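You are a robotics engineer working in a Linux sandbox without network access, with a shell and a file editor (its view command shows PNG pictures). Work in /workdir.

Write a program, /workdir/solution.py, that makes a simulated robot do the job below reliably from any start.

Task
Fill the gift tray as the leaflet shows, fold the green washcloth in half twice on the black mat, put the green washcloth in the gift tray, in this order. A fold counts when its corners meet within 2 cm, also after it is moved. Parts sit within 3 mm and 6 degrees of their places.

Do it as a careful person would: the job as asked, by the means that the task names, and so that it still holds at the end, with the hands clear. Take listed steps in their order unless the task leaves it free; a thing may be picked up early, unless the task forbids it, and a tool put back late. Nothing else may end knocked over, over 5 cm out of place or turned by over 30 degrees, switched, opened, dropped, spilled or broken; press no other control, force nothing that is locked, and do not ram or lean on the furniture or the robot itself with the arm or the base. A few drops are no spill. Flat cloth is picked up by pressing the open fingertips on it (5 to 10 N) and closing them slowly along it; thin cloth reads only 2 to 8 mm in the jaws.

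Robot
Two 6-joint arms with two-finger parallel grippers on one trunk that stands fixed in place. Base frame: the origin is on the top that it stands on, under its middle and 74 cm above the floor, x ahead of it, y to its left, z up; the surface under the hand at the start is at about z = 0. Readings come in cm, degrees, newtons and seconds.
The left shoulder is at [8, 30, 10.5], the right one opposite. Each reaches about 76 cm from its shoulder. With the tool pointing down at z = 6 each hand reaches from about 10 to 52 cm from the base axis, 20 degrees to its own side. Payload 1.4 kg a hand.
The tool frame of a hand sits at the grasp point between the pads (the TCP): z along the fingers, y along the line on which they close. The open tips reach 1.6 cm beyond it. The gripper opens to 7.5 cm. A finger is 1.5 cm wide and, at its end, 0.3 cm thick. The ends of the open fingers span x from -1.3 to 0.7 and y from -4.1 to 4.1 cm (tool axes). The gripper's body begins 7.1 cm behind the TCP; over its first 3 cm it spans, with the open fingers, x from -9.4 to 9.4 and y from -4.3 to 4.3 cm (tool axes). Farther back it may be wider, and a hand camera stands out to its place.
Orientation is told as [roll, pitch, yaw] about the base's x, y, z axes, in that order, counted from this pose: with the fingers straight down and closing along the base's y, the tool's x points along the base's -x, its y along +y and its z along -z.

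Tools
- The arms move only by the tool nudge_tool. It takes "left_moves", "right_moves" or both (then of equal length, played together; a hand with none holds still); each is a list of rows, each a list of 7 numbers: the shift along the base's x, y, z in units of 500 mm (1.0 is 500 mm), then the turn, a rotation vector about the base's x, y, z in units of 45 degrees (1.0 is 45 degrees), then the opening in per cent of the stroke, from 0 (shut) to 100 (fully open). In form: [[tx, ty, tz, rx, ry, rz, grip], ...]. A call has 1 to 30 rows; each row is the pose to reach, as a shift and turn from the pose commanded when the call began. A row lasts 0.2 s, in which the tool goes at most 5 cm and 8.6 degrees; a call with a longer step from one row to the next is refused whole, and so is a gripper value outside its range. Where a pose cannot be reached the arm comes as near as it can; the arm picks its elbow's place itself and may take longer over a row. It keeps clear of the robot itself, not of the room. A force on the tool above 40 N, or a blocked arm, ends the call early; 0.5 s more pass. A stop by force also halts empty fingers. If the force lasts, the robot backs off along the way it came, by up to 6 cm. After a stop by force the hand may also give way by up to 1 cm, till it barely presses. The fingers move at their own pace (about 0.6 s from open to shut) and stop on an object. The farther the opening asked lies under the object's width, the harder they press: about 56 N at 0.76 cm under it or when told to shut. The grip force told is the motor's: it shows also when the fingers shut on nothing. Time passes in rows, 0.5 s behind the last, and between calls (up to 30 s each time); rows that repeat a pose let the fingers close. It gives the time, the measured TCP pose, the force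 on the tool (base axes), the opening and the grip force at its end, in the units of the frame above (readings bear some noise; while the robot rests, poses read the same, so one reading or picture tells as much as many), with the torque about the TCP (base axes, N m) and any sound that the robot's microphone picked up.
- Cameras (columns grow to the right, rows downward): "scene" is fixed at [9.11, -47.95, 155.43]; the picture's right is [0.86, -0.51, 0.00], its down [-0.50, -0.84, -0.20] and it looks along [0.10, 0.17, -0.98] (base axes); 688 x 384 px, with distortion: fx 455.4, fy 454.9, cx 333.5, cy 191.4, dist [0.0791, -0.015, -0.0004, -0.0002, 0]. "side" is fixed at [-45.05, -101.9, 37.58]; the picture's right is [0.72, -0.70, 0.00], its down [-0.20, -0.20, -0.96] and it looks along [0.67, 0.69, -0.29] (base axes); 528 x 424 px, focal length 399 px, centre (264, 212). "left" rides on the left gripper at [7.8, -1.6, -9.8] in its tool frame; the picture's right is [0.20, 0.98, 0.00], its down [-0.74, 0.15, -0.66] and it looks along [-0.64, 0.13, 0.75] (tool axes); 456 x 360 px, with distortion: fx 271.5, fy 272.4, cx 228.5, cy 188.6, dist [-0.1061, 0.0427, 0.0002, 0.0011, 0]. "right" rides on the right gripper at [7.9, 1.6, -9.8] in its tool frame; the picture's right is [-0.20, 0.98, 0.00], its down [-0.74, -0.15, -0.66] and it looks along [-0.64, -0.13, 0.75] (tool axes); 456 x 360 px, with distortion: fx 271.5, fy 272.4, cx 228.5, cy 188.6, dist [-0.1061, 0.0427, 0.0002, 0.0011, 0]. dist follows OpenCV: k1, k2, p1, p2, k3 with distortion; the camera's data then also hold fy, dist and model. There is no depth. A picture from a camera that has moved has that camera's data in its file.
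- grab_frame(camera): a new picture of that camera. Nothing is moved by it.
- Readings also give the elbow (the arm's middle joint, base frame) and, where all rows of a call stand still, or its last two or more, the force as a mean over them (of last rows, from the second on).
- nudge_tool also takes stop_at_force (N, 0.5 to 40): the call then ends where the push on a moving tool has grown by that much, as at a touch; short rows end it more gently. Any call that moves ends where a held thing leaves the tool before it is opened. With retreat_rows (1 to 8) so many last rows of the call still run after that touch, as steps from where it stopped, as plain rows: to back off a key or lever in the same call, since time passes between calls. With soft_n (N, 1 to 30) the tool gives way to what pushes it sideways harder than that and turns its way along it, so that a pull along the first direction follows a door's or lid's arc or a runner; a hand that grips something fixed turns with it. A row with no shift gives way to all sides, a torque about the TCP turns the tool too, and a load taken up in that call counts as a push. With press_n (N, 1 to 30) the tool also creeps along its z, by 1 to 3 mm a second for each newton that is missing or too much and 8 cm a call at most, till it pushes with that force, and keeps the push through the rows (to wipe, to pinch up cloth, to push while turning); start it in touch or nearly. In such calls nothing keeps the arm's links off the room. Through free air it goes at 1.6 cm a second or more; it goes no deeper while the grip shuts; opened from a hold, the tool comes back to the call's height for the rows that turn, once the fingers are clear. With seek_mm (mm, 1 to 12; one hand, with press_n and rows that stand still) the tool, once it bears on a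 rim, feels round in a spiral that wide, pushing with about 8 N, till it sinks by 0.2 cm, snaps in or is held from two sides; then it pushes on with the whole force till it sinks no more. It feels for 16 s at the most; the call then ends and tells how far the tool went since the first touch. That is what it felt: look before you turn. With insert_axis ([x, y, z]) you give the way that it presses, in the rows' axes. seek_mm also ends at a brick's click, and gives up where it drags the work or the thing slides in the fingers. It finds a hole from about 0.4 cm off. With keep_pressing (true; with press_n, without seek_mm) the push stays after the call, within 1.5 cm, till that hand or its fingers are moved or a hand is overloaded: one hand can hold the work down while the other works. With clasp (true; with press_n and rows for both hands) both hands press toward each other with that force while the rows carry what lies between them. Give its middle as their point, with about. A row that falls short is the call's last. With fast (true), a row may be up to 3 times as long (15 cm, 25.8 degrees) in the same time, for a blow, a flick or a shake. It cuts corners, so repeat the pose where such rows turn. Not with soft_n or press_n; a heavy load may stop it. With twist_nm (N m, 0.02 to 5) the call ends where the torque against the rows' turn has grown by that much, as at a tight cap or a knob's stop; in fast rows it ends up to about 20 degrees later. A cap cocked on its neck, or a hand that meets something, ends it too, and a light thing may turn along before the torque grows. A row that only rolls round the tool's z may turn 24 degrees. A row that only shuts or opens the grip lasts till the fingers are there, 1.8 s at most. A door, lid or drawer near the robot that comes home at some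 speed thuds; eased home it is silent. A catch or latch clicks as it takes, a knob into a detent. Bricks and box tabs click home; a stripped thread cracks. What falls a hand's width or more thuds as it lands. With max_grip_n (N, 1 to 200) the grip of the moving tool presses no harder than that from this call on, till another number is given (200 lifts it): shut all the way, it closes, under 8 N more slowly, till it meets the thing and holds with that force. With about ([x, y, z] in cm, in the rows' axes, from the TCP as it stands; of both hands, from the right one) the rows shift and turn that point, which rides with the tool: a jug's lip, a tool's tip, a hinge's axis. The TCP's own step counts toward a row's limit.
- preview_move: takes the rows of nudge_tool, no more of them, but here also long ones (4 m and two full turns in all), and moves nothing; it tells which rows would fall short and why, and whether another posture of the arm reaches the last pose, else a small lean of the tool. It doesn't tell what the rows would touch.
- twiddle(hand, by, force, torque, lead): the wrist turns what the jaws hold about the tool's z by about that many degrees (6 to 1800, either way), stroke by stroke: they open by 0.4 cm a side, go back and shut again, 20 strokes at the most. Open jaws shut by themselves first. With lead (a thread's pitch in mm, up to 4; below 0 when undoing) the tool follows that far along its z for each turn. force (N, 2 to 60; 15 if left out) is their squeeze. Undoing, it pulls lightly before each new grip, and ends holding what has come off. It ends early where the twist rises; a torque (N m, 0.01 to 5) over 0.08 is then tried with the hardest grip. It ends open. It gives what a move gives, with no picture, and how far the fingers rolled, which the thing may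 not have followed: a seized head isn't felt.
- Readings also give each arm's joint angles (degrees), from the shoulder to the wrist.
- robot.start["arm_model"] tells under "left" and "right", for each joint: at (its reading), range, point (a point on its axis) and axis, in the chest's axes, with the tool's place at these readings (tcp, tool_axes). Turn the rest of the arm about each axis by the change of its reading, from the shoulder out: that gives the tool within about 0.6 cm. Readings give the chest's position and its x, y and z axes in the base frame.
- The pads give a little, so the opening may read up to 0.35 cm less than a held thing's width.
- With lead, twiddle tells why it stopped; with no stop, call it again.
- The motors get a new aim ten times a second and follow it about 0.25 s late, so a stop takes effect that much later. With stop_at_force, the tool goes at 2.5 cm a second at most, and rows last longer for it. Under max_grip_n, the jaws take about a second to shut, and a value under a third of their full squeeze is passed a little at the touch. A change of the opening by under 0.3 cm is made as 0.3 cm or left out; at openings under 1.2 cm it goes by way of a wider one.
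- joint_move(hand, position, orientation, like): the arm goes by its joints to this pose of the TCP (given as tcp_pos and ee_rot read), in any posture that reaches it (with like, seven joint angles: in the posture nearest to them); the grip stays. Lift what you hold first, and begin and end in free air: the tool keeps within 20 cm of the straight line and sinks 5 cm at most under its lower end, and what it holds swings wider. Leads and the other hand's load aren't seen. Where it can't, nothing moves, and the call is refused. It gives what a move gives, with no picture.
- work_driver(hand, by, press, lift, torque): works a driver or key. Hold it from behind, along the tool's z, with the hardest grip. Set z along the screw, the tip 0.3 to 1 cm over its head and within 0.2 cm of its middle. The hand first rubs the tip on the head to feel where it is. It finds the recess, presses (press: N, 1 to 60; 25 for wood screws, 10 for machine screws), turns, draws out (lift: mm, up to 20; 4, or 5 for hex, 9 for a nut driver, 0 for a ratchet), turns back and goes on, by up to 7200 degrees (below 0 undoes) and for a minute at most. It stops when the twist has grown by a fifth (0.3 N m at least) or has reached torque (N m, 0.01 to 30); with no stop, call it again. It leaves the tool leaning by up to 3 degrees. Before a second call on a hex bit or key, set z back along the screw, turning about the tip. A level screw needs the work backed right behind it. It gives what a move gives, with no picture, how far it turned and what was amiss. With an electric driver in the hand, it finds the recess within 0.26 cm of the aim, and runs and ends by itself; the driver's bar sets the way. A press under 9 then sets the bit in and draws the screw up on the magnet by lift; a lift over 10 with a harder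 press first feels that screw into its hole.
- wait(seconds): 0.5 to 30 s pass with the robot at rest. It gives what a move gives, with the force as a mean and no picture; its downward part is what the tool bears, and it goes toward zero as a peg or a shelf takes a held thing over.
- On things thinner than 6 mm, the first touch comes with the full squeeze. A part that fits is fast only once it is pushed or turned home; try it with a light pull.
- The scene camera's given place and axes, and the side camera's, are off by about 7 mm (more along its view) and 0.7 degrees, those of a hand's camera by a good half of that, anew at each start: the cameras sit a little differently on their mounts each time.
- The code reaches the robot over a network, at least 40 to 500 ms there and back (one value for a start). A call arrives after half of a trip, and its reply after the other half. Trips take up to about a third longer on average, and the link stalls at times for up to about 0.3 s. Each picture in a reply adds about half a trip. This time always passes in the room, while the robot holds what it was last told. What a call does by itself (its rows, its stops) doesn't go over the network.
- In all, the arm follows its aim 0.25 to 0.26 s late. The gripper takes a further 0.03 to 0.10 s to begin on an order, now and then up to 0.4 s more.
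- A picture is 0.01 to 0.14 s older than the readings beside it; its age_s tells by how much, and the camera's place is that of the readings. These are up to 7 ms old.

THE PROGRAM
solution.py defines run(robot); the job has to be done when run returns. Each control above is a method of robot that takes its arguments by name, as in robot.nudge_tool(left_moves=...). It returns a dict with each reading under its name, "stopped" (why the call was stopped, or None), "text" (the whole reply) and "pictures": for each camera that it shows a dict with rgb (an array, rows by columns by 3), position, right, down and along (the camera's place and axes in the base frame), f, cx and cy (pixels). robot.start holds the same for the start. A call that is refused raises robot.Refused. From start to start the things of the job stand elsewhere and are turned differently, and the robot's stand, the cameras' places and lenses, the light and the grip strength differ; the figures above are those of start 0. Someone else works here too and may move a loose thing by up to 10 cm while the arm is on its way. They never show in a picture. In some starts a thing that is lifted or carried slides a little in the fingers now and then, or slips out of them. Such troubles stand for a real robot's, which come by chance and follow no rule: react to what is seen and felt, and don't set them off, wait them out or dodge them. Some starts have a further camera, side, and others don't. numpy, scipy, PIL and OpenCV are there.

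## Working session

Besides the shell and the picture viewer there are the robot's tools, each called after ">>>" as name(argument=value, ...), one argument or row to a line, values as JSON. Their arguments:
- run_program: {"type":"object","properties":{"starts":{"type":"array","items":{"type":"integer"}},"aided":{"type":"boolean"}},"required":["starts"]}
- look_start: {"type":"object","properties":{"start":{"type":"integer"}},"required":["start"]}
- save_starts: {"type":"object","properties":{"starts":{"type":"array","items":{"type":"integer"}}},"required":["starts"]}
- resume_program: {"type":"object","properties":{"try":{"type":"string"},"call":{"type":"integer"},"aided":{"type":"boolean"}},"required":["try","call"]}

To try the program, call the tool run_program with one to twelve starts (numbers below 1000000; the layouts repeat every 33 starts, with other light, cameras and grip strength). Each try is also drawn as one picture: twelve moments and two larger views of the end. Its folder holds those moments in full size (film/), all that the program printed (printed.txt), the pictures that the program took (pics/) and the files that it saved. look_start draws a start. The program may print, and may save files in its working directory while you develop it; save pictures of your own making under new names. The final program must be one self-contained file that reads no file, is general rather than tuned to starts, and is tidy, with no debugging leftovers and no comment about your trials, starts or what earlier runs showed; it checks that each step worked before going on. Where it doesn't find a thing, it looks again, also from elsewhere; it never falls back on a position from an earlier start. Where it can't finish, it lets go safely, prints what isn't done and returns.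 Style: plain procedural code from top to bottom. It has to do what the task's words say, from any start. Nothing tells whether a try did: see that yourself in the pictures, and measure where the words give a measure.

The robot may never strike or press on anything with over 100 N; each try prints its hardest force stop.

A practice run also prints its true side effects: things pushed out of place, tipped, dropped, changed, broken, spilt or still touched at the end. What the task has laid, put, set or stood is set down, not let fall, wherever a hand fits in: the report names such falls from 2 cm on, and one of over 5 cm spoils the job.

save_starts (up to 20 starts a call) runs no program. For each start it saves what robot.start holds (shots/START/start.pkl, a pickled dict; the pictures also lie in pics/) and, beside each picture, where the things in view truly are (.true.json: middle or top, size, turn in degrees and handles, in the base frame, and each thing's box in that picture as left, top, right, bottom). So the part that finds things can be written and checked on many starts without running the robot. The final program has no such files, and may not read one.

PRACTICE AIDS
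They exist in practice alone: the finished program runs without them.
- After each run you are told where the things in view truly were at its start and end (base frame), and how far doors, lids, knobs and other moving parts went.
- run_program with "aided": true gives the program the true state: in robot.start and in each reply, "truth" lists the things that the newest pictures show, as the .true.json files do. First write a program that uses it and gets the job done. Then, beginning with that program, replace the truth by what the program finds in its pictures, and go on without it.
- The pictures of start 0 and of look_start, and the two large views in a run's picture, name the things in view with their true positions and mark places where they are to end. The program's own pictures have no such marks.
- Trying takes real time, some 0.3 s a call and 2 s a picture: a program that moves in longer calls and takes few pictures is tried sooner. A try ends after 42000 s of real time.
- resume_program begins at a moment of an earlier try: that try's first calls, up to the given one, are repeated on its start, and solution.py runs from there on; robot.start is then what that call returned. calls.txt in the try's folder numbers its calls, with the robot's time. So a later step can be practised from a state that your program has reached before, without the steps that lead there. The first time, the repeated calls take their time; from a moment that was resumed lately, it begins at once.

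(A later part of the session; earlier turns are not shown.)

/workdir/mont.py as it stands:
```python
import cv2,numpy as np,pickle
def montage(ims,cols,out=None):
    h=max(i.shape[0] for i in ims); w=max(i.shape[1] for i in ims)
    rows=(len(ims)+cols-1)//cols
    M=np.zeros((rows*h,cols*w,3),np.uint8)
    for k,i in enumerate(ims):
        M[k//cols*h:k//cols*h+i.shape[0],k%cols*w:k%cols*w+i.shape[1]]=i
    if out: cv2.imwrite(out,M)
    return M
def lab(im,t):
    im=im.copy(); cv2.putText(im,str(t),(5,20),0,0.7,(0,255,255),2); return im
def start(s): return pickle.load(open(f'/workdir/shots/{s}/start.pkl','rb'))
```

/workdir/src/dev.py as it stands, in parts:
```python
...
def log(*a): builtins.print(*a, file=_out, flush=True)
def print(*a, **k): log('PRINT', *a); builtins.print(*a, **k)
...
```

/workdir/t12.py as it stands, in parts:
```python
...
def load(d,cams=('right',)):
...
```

```bash
cd /workdir && cat src/g_cloth.py; cat sm.py; cat cv.py; cat off.py rp.py
```

```text
# ---------------------------------------------------------------- seeing the washcloth
# The cloth's corners are listed near left, near right, far right, far left.

def nearest_hand(point):
    return min(SIDE, key=lambda hand: np.linalg.norm(point - state.base[hand]))


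def rest_pose(hand):
    return eased(hand, [tool_pose(state.base[hand] * [1, 1, 0] + [24, 0, 14], 0, 10)])[0]


def at_rest(hand):
    return np.linalg.norm(hand_pose(hand)[:3, 3] - rest_pose(hand)[:3, 3]) < 3


def rest(hands):
    """Lifts these hands out of the way, in front of their shoulders."""
    for hand in hands:
        if not at_rest(hand):
            travel({hand: rest_pose(hand)})


def work_alone(hand):
    rest([other for other in SIDE if other != hand])


def look_down_on(point, hand, turn):
    work_alone(hand)
    offset = (point - state.base[hand]) * [1, 1, 0]
    short = np.interp(np.linalg.norm(offset), [20, 40], [0, 2.5])
    poses = eased(hand, tool_pose(point * [1, 1, 0] - short * unit(offset) + 12 * UP,
                                  heading(hand, point) + turn + np.array([0, 25, -25])))
    return look_from(hand, poses[np.minimum(clearance(hand, poses, OPEN), 1.5).argmax()])


def footprint(view, grid, layers):
    """Which of these places on the ground are under the cloth, and which are in sight."""
    pixels = [pixels_of(view, grid + height * UP) for height in (0.05, PILE_HEIGHT[layers] + 0.05)]
    green = np.min([sample(paint(view, 'cloth'), where) for where in pixels], 0) > 0.5
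    seen = np.all([in_sight(view, where) for where in pixels], 0)
    _, labels, stats, _ = cv2.connectedComponentsWithStats(
        cv2.morphologyEx((green & seen).astype(np.uint8), cv2.MORPH_OPEN, np.ones((3, 3))))
    return (labels > 0) & (stats[labels, cv2.CC_STAT_AREA] > 150), seen


def outermost(view, grid, outward, layers):
    """The cloth's outermost point among these places, and whether it is in plain sight."""
    cloth, seen = footprint(view, grid, layers)
    if not cloth.any():
        return None, False
    reach = np.where(cloth, grid @ outward, -np.inf)
    point = grid[reach > reach.max() - 0.1].mean(0) + 0.05 * outward
    inside = reach.max() < (grid @ outward).max() - 0.5
    return point, inside and seen[np.linalg.norm(grid - point, axis=-1) < 0.7].all()


def corner_near(view, guess, outward, layers, reach):
    count = int(20 * reach) + 1
    corner, sure = outermost(view, nearby(guess, reach, count).reshape(count, count, 3), outward, layers)
    return corner, sure and abs(corner - guess).max() < reach - 0.5


def find_corner(guess, outward, layers, hand):
    for turn in (0, 30, -30, 0, 30):
        view = look_down_on(guess, hand, turn)
        corner, sure = corner_near(view, guess, outward, layers, 8)
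        if view.registered and sure:
            return corner
        if corner is None:
            guess = guess - 6 * outward
        elif view.registered:
            guess = corner
    raise GiveUp('a corner of the washcloth is not to be seen')


def see_cloth(guesses, layers):
    """Looks down on each corner of the cloth's outline; returns where they are."""
    found = np.zeros((4, 3))
    for hand in sorted(SIDE, key=at_rest):
        for k, outward in enumerate(diagonals_of(guesses)):
            if nearest_hand(guesses[k]) == hand:
                found[k] = from_mat(find_corner(guesses[k], outward, layers, hand))
    log('SEEN', layers, (found + TRUE_MAT())[:, :2].ravel(), sides_of(found), cloth_truth())
    return on_mat(found)


def axes_of(corners):
    """The cloth's directions away from the robot and to its left."""
    ahead, left = CORNER_SIGNS[:, :2].T @ corners * [1, 1, 0]
    ahead = unit(unit(ahead) + np.cross(unit(left), UP))
    return ahead, np.cross(UP, ahead)


def diagonals_of(corners):
    return unit(CORNER_SIGNS[:, :2] @ np.array(axes_of(corners)))


def sides_of(corners):
    """The lengths of the near, right, far and left side."""
    return np.linalg.norm(corners - np.roll(corners, -1, 0), axis=1)


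# ---------------------------------------------------------------- handling the washcloth

def turned(direction, angle):
    return Rotation.from_rotvec(UP * angle, degrees=True).apply(direction)


def tips_pose(point, inward, side, lean, tilt=0.0):
    """The hand with its tips on the point, closing along inward and facing to one side of it.

    The tilt lifts the inner finger.
    """
    yaw = np.degrees(np.arctan2(inward[1], inward[0])) + 90 * side
    turn = Rotation.from_rotvec(np.cross(inward, UP) * tilt, degrees=True).as_matrix() @ tool_pose(point, yaw, lean)[..., :3, :3]
    return make_pose(point - TIP * turn[..., 2], turn)


def tips_of(hand):
    return apply(hand_pose(hand), [0, 0, TIP])


def pinch_pose(pinch, gap, height=0.0):
    """The hand at this gap, with the inner finger on the cloth and the outer one on the mat.

    As the gap closes the hand leads a little, since the soft arm lags behind.
    """
    style, gap = pinch.style, max(gap, 0.8)
    tilt = min(np.arcsin(min(style.pile / gap, 1)), np.radians(style.tilt))
    rise = max(gap / 2 * np.sin(tilt), 0.6 * style.pile - gap / 2 * np.sin(tilt))
    back = gap / 2 * np.cos(tilt) - style.lead * (pinch.opening - gap)
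    return tips_pose(pinch.inner - back * pinch.inward + (height + rise) * UP,
                     pinch.inward, pinch.side, pinch.lean, np.degrees(tilt))


def margin_at(edge, inward, style):
    """How far beside the cloth the outer finger can stand without hooking the mat's edge."""
    margins = np.arange(0.45, style.margin + 0.01, 0.05)
    fits = (abs(from_mat(edge - margins[:, None] * inward)) < MAT_SIZE / 2 - 0.45)[:, :2].all(1)
    return margins[fits].max(initial=margins[0])


def landing(pinch):
    """Where the tips go, and their direction there, to lay the source corner on the target."""
    offset, inward = pinch.inner - pinch.source, pinch.inward
    if pinch.folds:
        way = unit(pinch.target - pinch.source)
        offset, inward = offset - 2 * (offset @ way) * way, 2 * (inward @ way) * way - inward
    return pinch.target + offset + pinch.shift, inward


def plan_pinch(hand, layers, edge, inward, **aims):
    """How the hand best stands to pinch the cloth at this point of its edge and to lay it down."""
    style, leans = PINCHES[layers], np.arange(-12, 43, 3)

    def best_lean(*poses):
        poses = np.array(poses)
        room = clearance(hand, poses.reshape(-1, 4, 4), style.depth + 1).reshape(len(poses), -1).min(0)
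        costs = (((leans - style.lean) / 15) ** 2 + 10 * np.maximum(0.8 - room, 0)
                 + 100 * ~reachable(hand, poses).all(0))
        return leans[costs.argmin()], costs.min()

    options = []
    for side, skew in product((1, -1), (0, 10, -10, 20, -20, 30, -30)):
        way, depth = turned(inward, skew), style.depth + abs(skew) / 35
        pinch = SimpleNamespace(layers=layers, style=style, edge=edge, inward=way, inner=edge + depth * way,
                                opening=depth + margin_at(edge, way, style), side=side, lean=leans, **aims)
        tips, direction = landing(pinch)
        pinch.lean, first = best_lean(pinch_pose(pinch, pinch.opening + 0.8), pinch_pose(pinch, 0, 1))
        pinch.last_lean, last = best_lean(*(tips_pose(tips + UP * lift, direction, side, leans) for lift in (0, 2)))
        options.append((first + last + (skew / 10) ** 2, pinch))
    cost, pinch = min(options, key=lambda option: option[0])
    if cost > 100:
        raise GiveUp('the washcloth is out of reach')
    return pinch


def hover(pinches):
    """Brings the open hands just over their edges and measures those anew.

    Returns the pictures, or None if an edge is not where it was seen.
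    """
    for hand, pinch in pinches.items():
        if np.linalg.norm(pinch.edge - state.base[hand]) > 55:
            look_down_on(pinch.edge, hand, 0)
    state.opening.update({hand: pinch.opening for hand, pinch in pinches.items()})
    travel({hand: eased(hand, [pinch_pose(pinch, pinch.opening, 3)])[0] for hand, pinch in pinches.items()})
    views = {hand: look(hand) for hand in pinches}
    along, across = np.meshgrid(np.linspace(-4, 4, 81), np.linspace(-0.5, 0.5, 11))
    for hand, pinch in pinches.items():
        register(views[hand])
        strip = pinch.edge + along[..., None] * pinch.inward + across[..., None] * np.cross(UP, pinch.inward)
        edge, sure = outermost(views[hand], strip, -pinch.inward, pinch.layers)
        off = np.inf if edge is None else (edge - pinch.edge) @ pinch.inward
        log('hover', hand, 'lean', pinch.lean, pinch.last_lean, sure, 'off %.2f open %.2f' % (off, pinch.opening), 'reg %.2f %d' % (views[hand].fit.share, views[hand].fit.count))
        if abs(off) > 1.5:
            return None
        edge = pinch.edge + sure * off * pinch.inward
        pinch.inner = edge + (finger_gap(hand) - margin_at(edge, pinch.inward, pinch.style)) * pinch.inward
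    return views


def close_on(pinches, views):
    """Presses the open fingertips on the cloth and sweeps the outer finger to the inner one."""
    goals = {hand: aim(views[hand], pinch_pose(pinch, pinch.opening, 1.0)) for hand, pinch in pinches.items()}
    follow({hand: [goal] for hand, goal in goals.items()})
    settle(goals, 0.2)
    force = max(pinch.style.force for pinch in pinches.values())
    press_down(pinches, force, 5, max_grip_n=200)
    log('touch', *[tips_of(hand) - pinch_pose(pinch, pinch.opening)[:3] @ [0, 0, TIP, 1] for hand, pinch in pinches.items()])
    state.opening.update({hand: 0.0 for hand in pinches})
    for _ in range(4):
        count, rows = max(int((max(map(finger_gap, pinches)) - 1.6) / 0.35), 0), {}
        for hand, pinch in pinches.items():
            gaps = np.linspace(finger_gap(hand), min(finger_gap(hand), 1.6), count + 1)
            poses = np.array([pinch_pose(pinch, gap) for gap in [*gaps, gaps[-1]]])
            rows[hand] = rows_for(poses[0], poses[1:], np.r_[gaps[1:], 0])
        if not nudge(rows, press_n=force, insert_axis=DOWN):
            break
    log('pinched', *[(tips_of(hand) - pinch.inner, finger_gap(hand)) for hand, pinch in pinches.items()])


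def spread_out(hand, pinch):
    """Lets go with the inner finger standing, so that the outer one smooths the edge flat."""
    gaps = np.linspace(1.3, pinch.style.depth + 1, 9)
    state.opening[hand] = gaps[-1]
    nudge({hand: rows_for(np.eye(4), make_pose(-(gaps[:, None] - 0.8) / 2 * pinch.inward, np.eye(3)), gaps)})
    log('opened', dev_look(hand))
    follow({hand: eased(hand, [shifted(hand_pose(hand), 7 * UP)])}, step=2)


def take_cloth(pinches):
    """Pinches the cloth with these hands; if one gets no good hold, all let go again."""
    views = hover(pinches)
    if views is None:
        return False
    close_on(pinches, views)
    if all(pinch.style.gap < finger_gap(hand) < 2 for hand, pinch in pinches.items()):
        return True
    for hand, pinch in pinches.items():
        spread_out(hand, pinch)
    return False


def carry(paths, **options):
    """Takes the pinched cloth along these paths; returns whether every hand still holds it."""
    for _ in range(4):
        stopped = follow(paths, **options)
        if min(finger_gap(hand) for hand in paths) < 0.12:
            return False
        if not stopped:
            break
        done = min(np.linalg.norm(path[:, :3, 3] - hand_pose(hand)[:3, 3], axis=1).argmin()
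                   for hand, path in paths.items())
        paths = {hand: path[min(done + 1, len(path) - 1):] for hand, path in paths.items()}
    return True


def lift_off(hands):
    """Opens the fingers a little and draws them up out of the cloth."""
    lifts, gaps = np.array([0.1, 0.2, 0.3, 1, 2.5, 4.5, 7]), np.array([1.4, 2.2, 3, 3, 3, 3, 3])
    state.opening.update({hand: gaps[-1] for hand in hands})
    paths = {hand: eased(hand, shifted(hand_pose(hand), lifts[:, None] * UP)) for hand in hands}
    if nudge({hand: rows_for(hand_pose(hand), path, gaps) for hand, path in paths.items()}):
        follow({hand: path[-1:] for hand, path in paths.items()})


def arc_of(hand, pinch, first):
    """The way from the pinch over the cloth to the landing."""
    shares = np.linspace(0, 1, 17)[1:, None]
    last = tips_pose(*landing(pinch), pinch.side, pinch.last_lean)
    lifts = pinch.height * np.minimum(2.5 * np.minimum(shares, 1 - shares), 1)
    return eased(hand, shifted(between(first, last, len(shares)), lifts * UP))


def fold_over(pinches):
    """Lays the pinched edge on the opposite one, which is measured again on the way."""
    firsts = {hand: tips_pose(tips_of(hand), pinch.inward, pinch.side, pinch.lean) for hand, pinch in pinches.items()}
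    if carry({hand: arc_of(hand, pinch, firsts[hand])[:11] for hand, pinch in pinches.items()}):
        arcs = {}
        for hand, pinch in pinches.items():
            view = look(hand)
            if register(view):
                corner, sure = corner_near(view, pinch.target, pinch.outward, pinch.layers, 2.5)
                log('target', hand, sure, corner is not None and corner - pinch.target)
                if sure:
                    pinch.target = corner
            arcs[hand] = aim(view, arc_of(hand, pinch, firsts[hand])[11:])
        if carry(arcs):
            settle({hand: arc[-1] for hand, arc in arcs.items()}, 0.25)
        log('landed', *[(hand_pose(hand)[:3, 3] - arc[-1, :3, 3], finger_gap(hand)) for hand, arc in arcs.items()])
    lift_off(list(pinches))


def first_fold(corners):
    """Folds the far half onto the near half with both hands; returns the new outline."""
    for _ in range(4):
        ahead, left = axes_of(corners)
        pinches = {hand: plan_pinch(hand, 1, corners[far] - 1.3 * SIDE[hand] * left, -ahead, folds=True, height=8,
                                    source=corners[far], target=corners[near], outward=diagonals_of(corners)[near],
                                    shift=-1.4 * ahead - inset * left + 1.0 * UP)
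                   for hand, near, far, inset in (('left', 0, 3, 0.7), ('right', 1, 2, 0.0))}
        if take_cloth(pinches):
            fold_over(pinches)
            return see_cloth((corners + corners[[0, 1, 1, 0]]) / 2, 2)
        corners = see_cloth(corners, 1)
    raise GiveUp('the washcloth cannot be pinched')


def second_fold(corners):
    """Folds the left half onto the right half with the left hand; returns the new outline."""
    for _ in range(4):
        ahead, left = axes_of(corners)
        work_alone('left')
        pinches = {'left': plan_pinch('left', 2, corners[0] + 6.1 * ahead, -left, folds=True, height=9,
                                      source=corners[0], target=corners[1], outward=diagonals_of(corners)[1],
                                      shift=0.0 * ahead - 1.7 * left + 1.7 * UP)}
        if take_cloth(pinches):
            fold_over(pinches)
            return see_cloth((corners + corners[[1, 1, 2, 2]]) / 2, 4)
        corners = see_cloth(corners, 2)
    raise GiveUp('the folded washcloth cannot be pinched')


def lay_in_bay(hand, pinch):
    """Lifts the pinched edge high over the tray's wall and draws it down onto the bay's floor."""
    first, (last, inward), height = tips_of(hand), landing(pinch), pinch.height
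    across = np.cross(inward, UP) * ((last - first) @ np.cross(inward, UP))
    steps = [(first + 0.15 * across, height / 2 + 1, pinch.style.tilt), (first + 0.5 * across - inward, height, 20),
             (first + across - 5 * inward, height, 15), (last + 8 * inward, height, 15),
             (last + 4 * inward, 0.7 * height + 0.5, 12), (last + 1.5 * inward, 3.2, 8), (last, last[2], 5)]
    path = eased(hand, [tips_pose(point * [1, 1, 0] + level * UP, inward, pinch.side, pinch.last_lean, tilt)
                        for point, level, tilt in steps])
    if carry({hand: path[:4]}, step=2) and carry({hand: path[4:]}, step=2):
        press_down([hand], 4, 2)
    log('laid', tips_of(hand) - last, finger_gap(hand), dev_look(hand))
    spread_out(hand, pinch)


def put_in_tray(corners):
    """Takes the folded cloth by its loose corners and lays it in the bay; returns its outline."""
    goals = on_tray(BAY_CENTRE + CORNER_SIGNS * 6.7)
    for _ in range(4):
        ahead, left = axes_of(corners)
        hand = 'right' if np.linalg.norm(corners[1] - state.base['right']) < 35 else 'left'
        work_alone(hand)
        pinch = plan_pinch(hand, 4, corners[1] + 2.4 * ahead, left, folds=False, height=9,
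                           source=corners[1], target=goals[1], shift=0.3 * ahead - 0.5 * left + 1.3 * UP)
        if take_cloth({hand: pinch}):
            lay_in_bay(hand, pinch)
            return see_cloth(goals, 4)
        corners = see_cloth(corners, 4)
    raise GiveUp('the folded washcloth cannot be pinched')


def fold_and_pack():
    corners = see_cloth(on_mat(CORNER_SIGNS * CLOTH_SIZE / 2 + UP * MAT_SIZE[2]), 1)
    put_in_tray(second_fold(first_fold(corners)))
# sm.py RUN [c|p]: summary of cloth / parts
import sys,re,glob,numpy as np
np.set_printoptions(precision=1,suppress=True,linewidth=200)
f=lambda a:' '.join('%.1f'%x for x in np.ravel(a))
for d in sorted(glob.glob('runs/%s_*'%sys.argv[1]),key=lambda d:int(d.split('start')[1].split('_')[0])):
    o=[]; nb=0
    for l in open(d+'/out.txt'):
        if 'c' in sys.argv[2]:
            if l.startswith('VARIANT'): o.append(l[8:].strip())
            if l.startswith('pinched'): o.append('g'+'/'.join(re.findall(r'\]\), ([\d.]+)\)',l)))
            if l.startswith('SEEN') and l[5] in'24' and 'TRUE' in l:
                c=np.array(eval(l.split('TRUE')[1].split('f1')[0]))
                if l[5]=='2': o.append('F1(%s|%s)'%(f((c[3]-c[0])[:2]),f((c[2]-c[1])[:2])))
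                else: o.append('[%s|%s|%s]=%s'%(*[f((c[k]-c[1])[:2]) for k in(0,2,3)],l.split('all')[1].strip()))
            if l.startswith('WIPE'): o.append('\n      '+l.strip())
        if 'p' in sys.argv[2]:
            if l.startswith('took'): o.append(l.split()[1][:2]+('' if 'True' in l else '-'))
            if l.startswith('bring'): nb+=1
            if l.startswith('lowered'): o.append('%d:%s'%(nb,l.split()[-1])); nb=0
            if l.startswith('sought'): o.append('S'+l.split()[-1])
        if l.startswith('PRINT') or 'Error' in l: o.append(l.strip())
        if 'force on the tool passed' in l or 'blocked' in l: o.append('STOP'+l.split()[0])
    print(d.split('start')[1],*o)
# cv.py cams(comma) tagfilter(regex) cols dirs... -> v/a.png
import sys,re
from mont import *; from geo import *
def crop(c,P,half,size=380):
    q=proj(c,P); d=(np.array(P)-c['position'])@c['along']; h=half*c['f']/d
    M=np.array([[size/2/h,0,size/2-q[0]*size/2/h],[0,size/2/h,size/2-q[1]*size/2/h]])
    return cv2.warpAffine(np.ascontiguousarray(c['rgb'][...,::-1]),M,(size,size),flags=cv2.INTER_CUBIC)
if __name__=='__main__':
  ims=[]; n=int(sys.argv[3]); W=min(456,1900//n)
  for d in sys.argv[4:]:
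    for e in pickle.load(open(f'{d}/log.pkl','rb')):
        if e['kind']=='pic' and e['cam'] in sys.argv[1].split(',') and re.search(sys.argv[2],e['tag']+' '+e['who']+' #%d '%e['n']):
            c=e['pic']; s=d.split('start')[1]; y0=31 if int(s.split('_')[0])%33 in(13,19,24) else 1
            im=crop(c,[30,y0-(14 if re.search('tr|END',e['tag']) else 0),3],22,W)[W//10:W-W//9] if e['cam'] in('scene','side') else cv2.resize(c['rgb'][::-1,::-1,::-1],(W,W*360//456),interpolation=cv2.INTER_AREA)
            ims.append(lab(im,s+' '+(e['tag'] or '#%d'%e['n'])))
  montage(ims,n,'v/a.png')
# offline helpers: loads the sources into one namespace
import glob,pickle,sys,time
from mont import montage,lab,start
for f in sorted(glob.glob('/workdir/src/[a-z]_*.py')): exec(compile(open(f).read(),f,'exec'))
np.set_printoptions(precision=2,suppress=True,linewidth=200)
def fake(st): start_up(SimpleNamespace(start=st))
def draw(view,outl=(),scale=1,hid=True):
    im=np.clip(view.rgb[...,::-1],0,255).astype(np.uint8).copy()
    if hid:
        c,_=cv2.findContours(view.hidden,cv2.RETR_LIST,cv2.CHAIN_APPROX_NONE); cv2.drawContours(im,c,-1,(255,0,255),1)
    im=cv2.resize(im,None,fx=scale,fy=scale,interpolation=cv2.INTER_CUBIC)
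    for P in outl:
        for a in (pixels_of(view,P)+.5)*scale-.5:
            if abs(a).max()<5000: cv2.circle(im,(int(a[0]*16),int(a[1]*16)),14,(0,255,255),-1,cv2.LINE_AA,4)
    return im
def fixtures(view):
    T,M=flat_pose(known('tray')),flat_pose(known('mat'))
    return [placed(T,tray_outline(apply(np.linalg.inv(T),view.pose[:3,3])))[:,0],placed(M,box_edge(MAT_SIZE,apply(np.linalg.inv(M),view.pose[:3,3]),BRIGHTER))[:,0]]
from off import *
import re
def logs(d): return pickle.load(open(d+'/log.pkl','rb'))
def restore(L,e):
    fake(L[0]['start'])
    for x in L[1:]:
        if x is e: break
        if x['kind']=='pic' and x['cam']==e['cam'] and x['n']%3==0: white_balance(x['cam'],np.asarray(x['pic']['rgb'],np.float32))
    vars(state).update(pickle.loads(pickle.dumps(e['state']))); state.reading=e['r']
    return make_view(e['cam'],e['pic'])
def pics(L,who,cam='right'): return [e for e in L if e['kind']=='pic' and e['cam']==cam and re.search(who,e['who']+' #%d '%e['n'])]
def up(im): return im[::-1,::-1].copy()
```

```bash
cd /workdir && python3 sm.py 014 c; python3 sm.py 014 p; ls runs/014_start10 runs/014_start10/film | head -50; python3 - <<'E'
import pickle
L=pickle.load(open('runs/014_start10/log.pkl','rb'))
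e=[e for e in L if e['kind']=='pic'][-1]
for t in e['truth']: print(t)
E
```

```text
3 f2 1 tr 2 g0.34/0.36 F1(-0.2 -0.8|0.0 -0.3) g0.7 [0.5 0.3|-0.3 -0.4|0.0 -0.8]=1.2 g1.12 [-0.2 0.4|-0.2 -0.7|0.1 -0.9]=1.3 
      WIPE 5 z 2.1 went [ 0.  -0.3 -0.3] moved [ 0.3 -0.7  0.1 -0.4  0.2 -0.5  0.3 -0.5]
10 f2 0 tr 0 g0.34/0.34 F1(-0.1 -0.8|0.0 -0.3) g0.95 [0.2 0.2|-0.2 0.0|0.2 -1.3]=1.5 g1.04 [-0.4 -0.7|-0.5 -0.7|-0.1 -2.0]=2.0 
      WIPE 2 z 2.9 went [ 0.3 -1.3 -0.6] moved [ 0.5 -1.3  0.5 -1.3  0.4 -1.4  0.7 -1.3]
11 f2 1 tr 1 g0.52/0.48 F1(-0.1 -0.9|-0.2 0.0) g0.64 [0.4 0.4|-0.5 0.1|0.2 -0.8]=1.2 g1.22 [-0.8 -1.3|-1.4 -1.2|-0.4 -2.2]=2.2 
      WIPE 5 z 2.2 went [ 0.1 -0.4 -0.3] moved [ 0.2 -0.9  0.2 -0.6  0.  -0.7  0.2 -0.7]
13 f2 2 tr 2 PRINT not done: the glass is not in its place g0.36/0.32 F1(0.0 -1.0|0.5 0.2) g0.76 [0.0 0.1|0.3 0.1|-0.2 -0.6]=0.9 g1.12 [-0.6 0.1|-0.2 0.2|-0.1 -0.6]=0.9 
      WIPE 2 z 2.4 went [ 0.2 -0.3 -0.5] moved [ 0.2 -0.7  0.3 -0.7  0.4 -0.7  0.3 -0.7]
14 f2 2 tr 0 g0.35/0.57 F1(0.0 -0.8|0.1 -0.4) g0.76 [0.2 0.0|-0.2 -0.4|-0.1 -0.9]=0.9 g0.92 [-0.7 -1.0|-0.6 -1.3|-0.5 -1.7]=1.8 
      WIPE 2 z 3.0 went [ 0.2 -1.1 -0.5] moved [ 0.6 -1.1  0.5 -1.   0.6 -1.1  0.6 -1. ]
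15 f2 3 tr 1 g0.36/0.55 F1(-0.2 -0.9|0.0 -0.3) g0.72 [0.1 -0.7|-0.2 0.0|-0.4 -1.7]=1.7 g0.82 [-1.3 -0.3|-0.8 0.1|-0.9 -1.4]=1.7 
      WIPE 5 z 2.4 went [ 0.1 -0.5 -0.3] moved [ 0.4 -0.9  0.3 -0.8  0.4 -1.   0.5 -0.9]
16 f2 0 tr 2 g0.34/0.37 F1(-0.1 -1.0|0.2 -0.6) g0.7 [0.2 0.2|-0.2 0.0|-0.1 -1.3]=1.5 g1.14 [-0.1 0.5|-0.3 0.2|0.2 -0.9]=1.4 
      WIPE 2 z 2.9 went [ 0.3 -1.3 -0.6] moved [ 0.6 -1.3  0.5 -1.2  0.6 -1.3  0.6 -1.3]
17 f2 1 tr 0 g0.54/0.62 F1(0.1 -1.1|0.2 -0.4) g0.76 [0.5 0.4|-0.2 -0.1|0.3 -0.8]=1.2 g1.19 [0.2 0.8|-0.4 0.2|0.8 -0.9]=1.8 
      WIPE 5 z 2.1 went [ 0.1 -0.5 -0.3] moved [ 0.3 -0.7  0.2 -0.5  0.3 -0.5  0.3 -0.4]
18 f2 2 tr 1 g0.35/0.37 F1(0.0 -0.9|0.0 -0.4) g0.75 [0.1 -0.2|-0.2 -0.5|-0.5 -0.7]=0.9 g1.2 [-0.5 -1.0|-0.5 -1.4|-0.6 -1.8]=1.9 
      WIPE 2 z 2.8 went [ 0.2 -1.3 -0.5] moved [ 0.7 -1.5  0.1 -0.4  0.8 -1.4  0.8 -1.4]
19 f2 3 tr 0 g0.59/0.26 g0.36/0.26 g0.65/0.26 g0.58/0.37 F1(0.0 -1.0|0.1 0.1) g0.77 [0.4 -0.5|0.2 0.0|0.3 -1.8]=1.8 g0.88 [2.0 -3.9|2.2 -2.9|2.5 -4.6]=5.2 
      WIPE 5 z 2.2 went [ 0.2 -0.2 -0.4] moved [ 0.  -0.6 -0.1 -0.5  0.  -0.5 -0.1 -0.5]
20 f2 3 tr 2 g0.36/0.36 F1(-0.3 -0.9|0.0 -0.4) g0.84 [0.3 -0.8|-0.3 -0.2|-0.3 -1.7]=1.7 g1.0 [-0.6 -1.0|-0.5 -0.8|-0.2 -1.7]=1.7 
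      WIPE 5 z 2.0 went [ 0.1 -0.3 -0.2] moved [ 0.3 -0.5  0.2 -0.4  0.1 -0.5  0.2 -0.5]
24 f2 0 tr 1 g0.62/0.34 F1(0.0 -0.9|0.6 0.0) g0.71 [0.3 0.5|0.1 -0.1|0.1 -0.5]=1.0 g1.08 [-0.7 0.7|-0.5 -0.1|-0.1 -0.3]=1.2 
      WIPE 2 z 2.4 went [ 0.4 -0.4 -0.5] moved [ 0.1 -0.5  0.  -0.4  0.2 -0.4  0.1 -0.4]
3 gl 2:0.07 gl 2:-0.07 gl 2:0.10 gl 2:0.00 gl 5:0.35 bl 5:-0.01 pu 2:-0.07 cr 2:-0.02 pi 2:0.02
10 gl 5:0.09 gl 5:-0.01 gl 3:-0.00 gl 5:-0.55 bl 2:-0.06 pu 2:0.12 pu 2:0.02 cr 2:0.03 pi 3:0.01
11 gl 3:0.04 gl 2:0.04 gl 5:0.06 gl 4:-0.05 gl 5:0.60 5:0.61 S0.14 bl 3:-0.06 pu 2:-0.05 cr 5:0.02 pi 2:-0.03
13 gl- gl gl 3:-0.06 gl 2:0.02 gl- gl- gl- gl- gl- gl- gl- gl- gl- gl- PRINT not done: the glass is not in its place
14 gl 3:0.08 gl 2:-0.06 gl 4:-0.03 gl 4:-0.03 bl 2:-0.13 pu 2:-0.09 cr 3:-0.12 cr 2:0.08 pi 2:0.02
15 gl 5:0.06 gl 5:-0.05 gl 2:0.09 gl 5:1.19 5:0.02 bl 3:0.00 pu 5:0.28 cr 2:-0.01 pi 2:-0.02
16 gl 2:0.01 gl 2:0.08 gl 2:-0.02 gl 2:-0.13 gl 2:0.06 gl 3:0.04 bl 2:-0.09 pu 3:-0.03 cr 5:3.18 2:0.13 pi 2:-0.03
17 gl 4:0.03 gl 4:0.05 gl 2:0.05 gl 5:-0.05 gl 5:0.10 bl 3:-0.03 pu 2:-0.05 cr 4:0.10 pi 3:-0.03 pi 4:0.08
18 gl 2:0.02 gl 2:-0.11 gl 3:-0.00 gl 3:-0.00 gl 2:0.04 bl 3:-0.08 pu 2:-0.09 cr 4:0.15 pi 2:0.16
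19 gl 2:0.07 gl 2:0.02 gl 2:-0.11 gl 2:0.02 bl 5:-0.03 pu 2:-0.15 cr 3:0.02 pi 2:0.03
20 gl 2:0.09 gl- gl 3:-0.04 gl- gl 4:0.07 gl 2:0.02 bl 2:-0.09 bl 2:-0.03 pu 3:-0.10 cr 2:0.05 pi 2:-0.06
24 gl 3:0.06 gl- gl 4:0.20 gl 5:0.01 gl 2:-0.07 gl 4:0.63 2:0.28 bl 3:-0.09 pu 4:-0.06 pu 3:0.03 cr 2:0.03 pi 2:-0.04
runs/014_start10:
calls.txt
film
film.png
log.pkl
out.txt
pics
printed.txt
solution.py

runs/014_start10/film:
00_0s.png
01_28s.png
02_46s.png
03_75s.png
04_94s.png
05_120s.png
06_144s.png
07_184s.png
08_221s.png
09_280s.png
10_331s.png
11_376s.png
{'name': 'votive glass', 'centre': [37.8, -42.3, 3.4], 'size': [5.0, 5.0, 3.6], 'yaw': -148.0, 'tilt': 0, 'foot_top_z': [1.6, 5.2]}
{'name': 'pink votive candle', 'centre': [19.9, -42.2, 5.5], 'size': [4.2, 4.2, 6.7], 'yaw': -60.0, 'tilt': 0, 'foot_top_z': [2.1, 8.8]}
{'name': 'votive glass', 'centre': [31.9, -42.3, 3.4], 'size': [5.0, 5.0, 3.6], 'yaw': -48.0, 'tilt': 0, 'foot_top_z': [1.6, 5.2]}
{'name': 'cream votive candle', 'centre': [25.7, -42.3, 5.5], 'size': [4.2, 4.2, 6.7], 'yaw': 104.0, 'tilt': 0, 'foot_top_z': [2.1, 8.8]}
{'name': 'votive glass', 'centre': [25.8, -42.2, 3.4], 'size': [5.0, 5.0, 3.6], 'yaw': -8.0, 'tilt': 0, 'foot_top_z': [1.6, 5.2]}
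{'name': 'purple votive candle', 'centre': [31.8, -42.4, 5.5], 'size': [4.2, 4.2, 6.7], 'yaw': 85.0, 'tilt': 0, 'foot_top_z': [2.1, 8.8]}
{'name': 'votive glass', 'centre': [19.9, -42.3, 3.4], 'size': [5.0, 5.0, 3.6], 'yaw': -4.0, 'tilt': 0, 'foot_top_z': [1.6, 5.2]}
{'name': 'blue votive candle', 'centre': [37.7, -42.2, 5.5], 'size': [4.2, 4.2, 6.7], 'yaw': -152.0, 'tilt': 0, 'foot_top_z': [2.1, 8.8]}
{'name': 'green washcloth', 'centre': [27.6, -27.0, 1.9], 'corners': [[19.3, -22.8, 1.4], [23.1, -36.0, 1.5], [35.7, -31.3, 3.0], [32.9, -19.5, 2.7]], 'top_z': 3.9, 'own_corners': [[22.6, -34.7, 3.3], [23.0, -34.0, 0.9], [22.4, -34.8, 1.2], [23.1, -36.0, 1.5]], 'lies_open': 0.27}
{'name': 'black mat', 'top': [29.8, 1.5, 0.3], 'size': [32.0, 31.0], 'yaw': -90.0}
{'name': 'gift tray', 'top': [28.8, -28.4, 0.6], 'size': [20.0, 23.2], 'yaw': -90.0}
{'name': 'gift tray', 'centre': [28.8, -32.0, 1.4], 'size': [28.4, 24.4, 2.8], 'yaw': -90.0, 'tilt': 0, 'foot_top_z': [0.0, 2.8]}
{'name': 'leaflet', 'centre': [56.7, -25.0, 13.3], 'size': [42.0, 19.3, 26.5], 'yaw': -90.0, 'tilt': 0, 'foot_top_z': [0.0, 26.5]}
{'name': 'candle lid', 'centre': [72.8, -39.0, 8.2], 'size': [7.4, 7.4, 1.4], 'yaw': 110.0, 'tilt': 0, 'foot_top_z': [7.5, 8.9]}
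```

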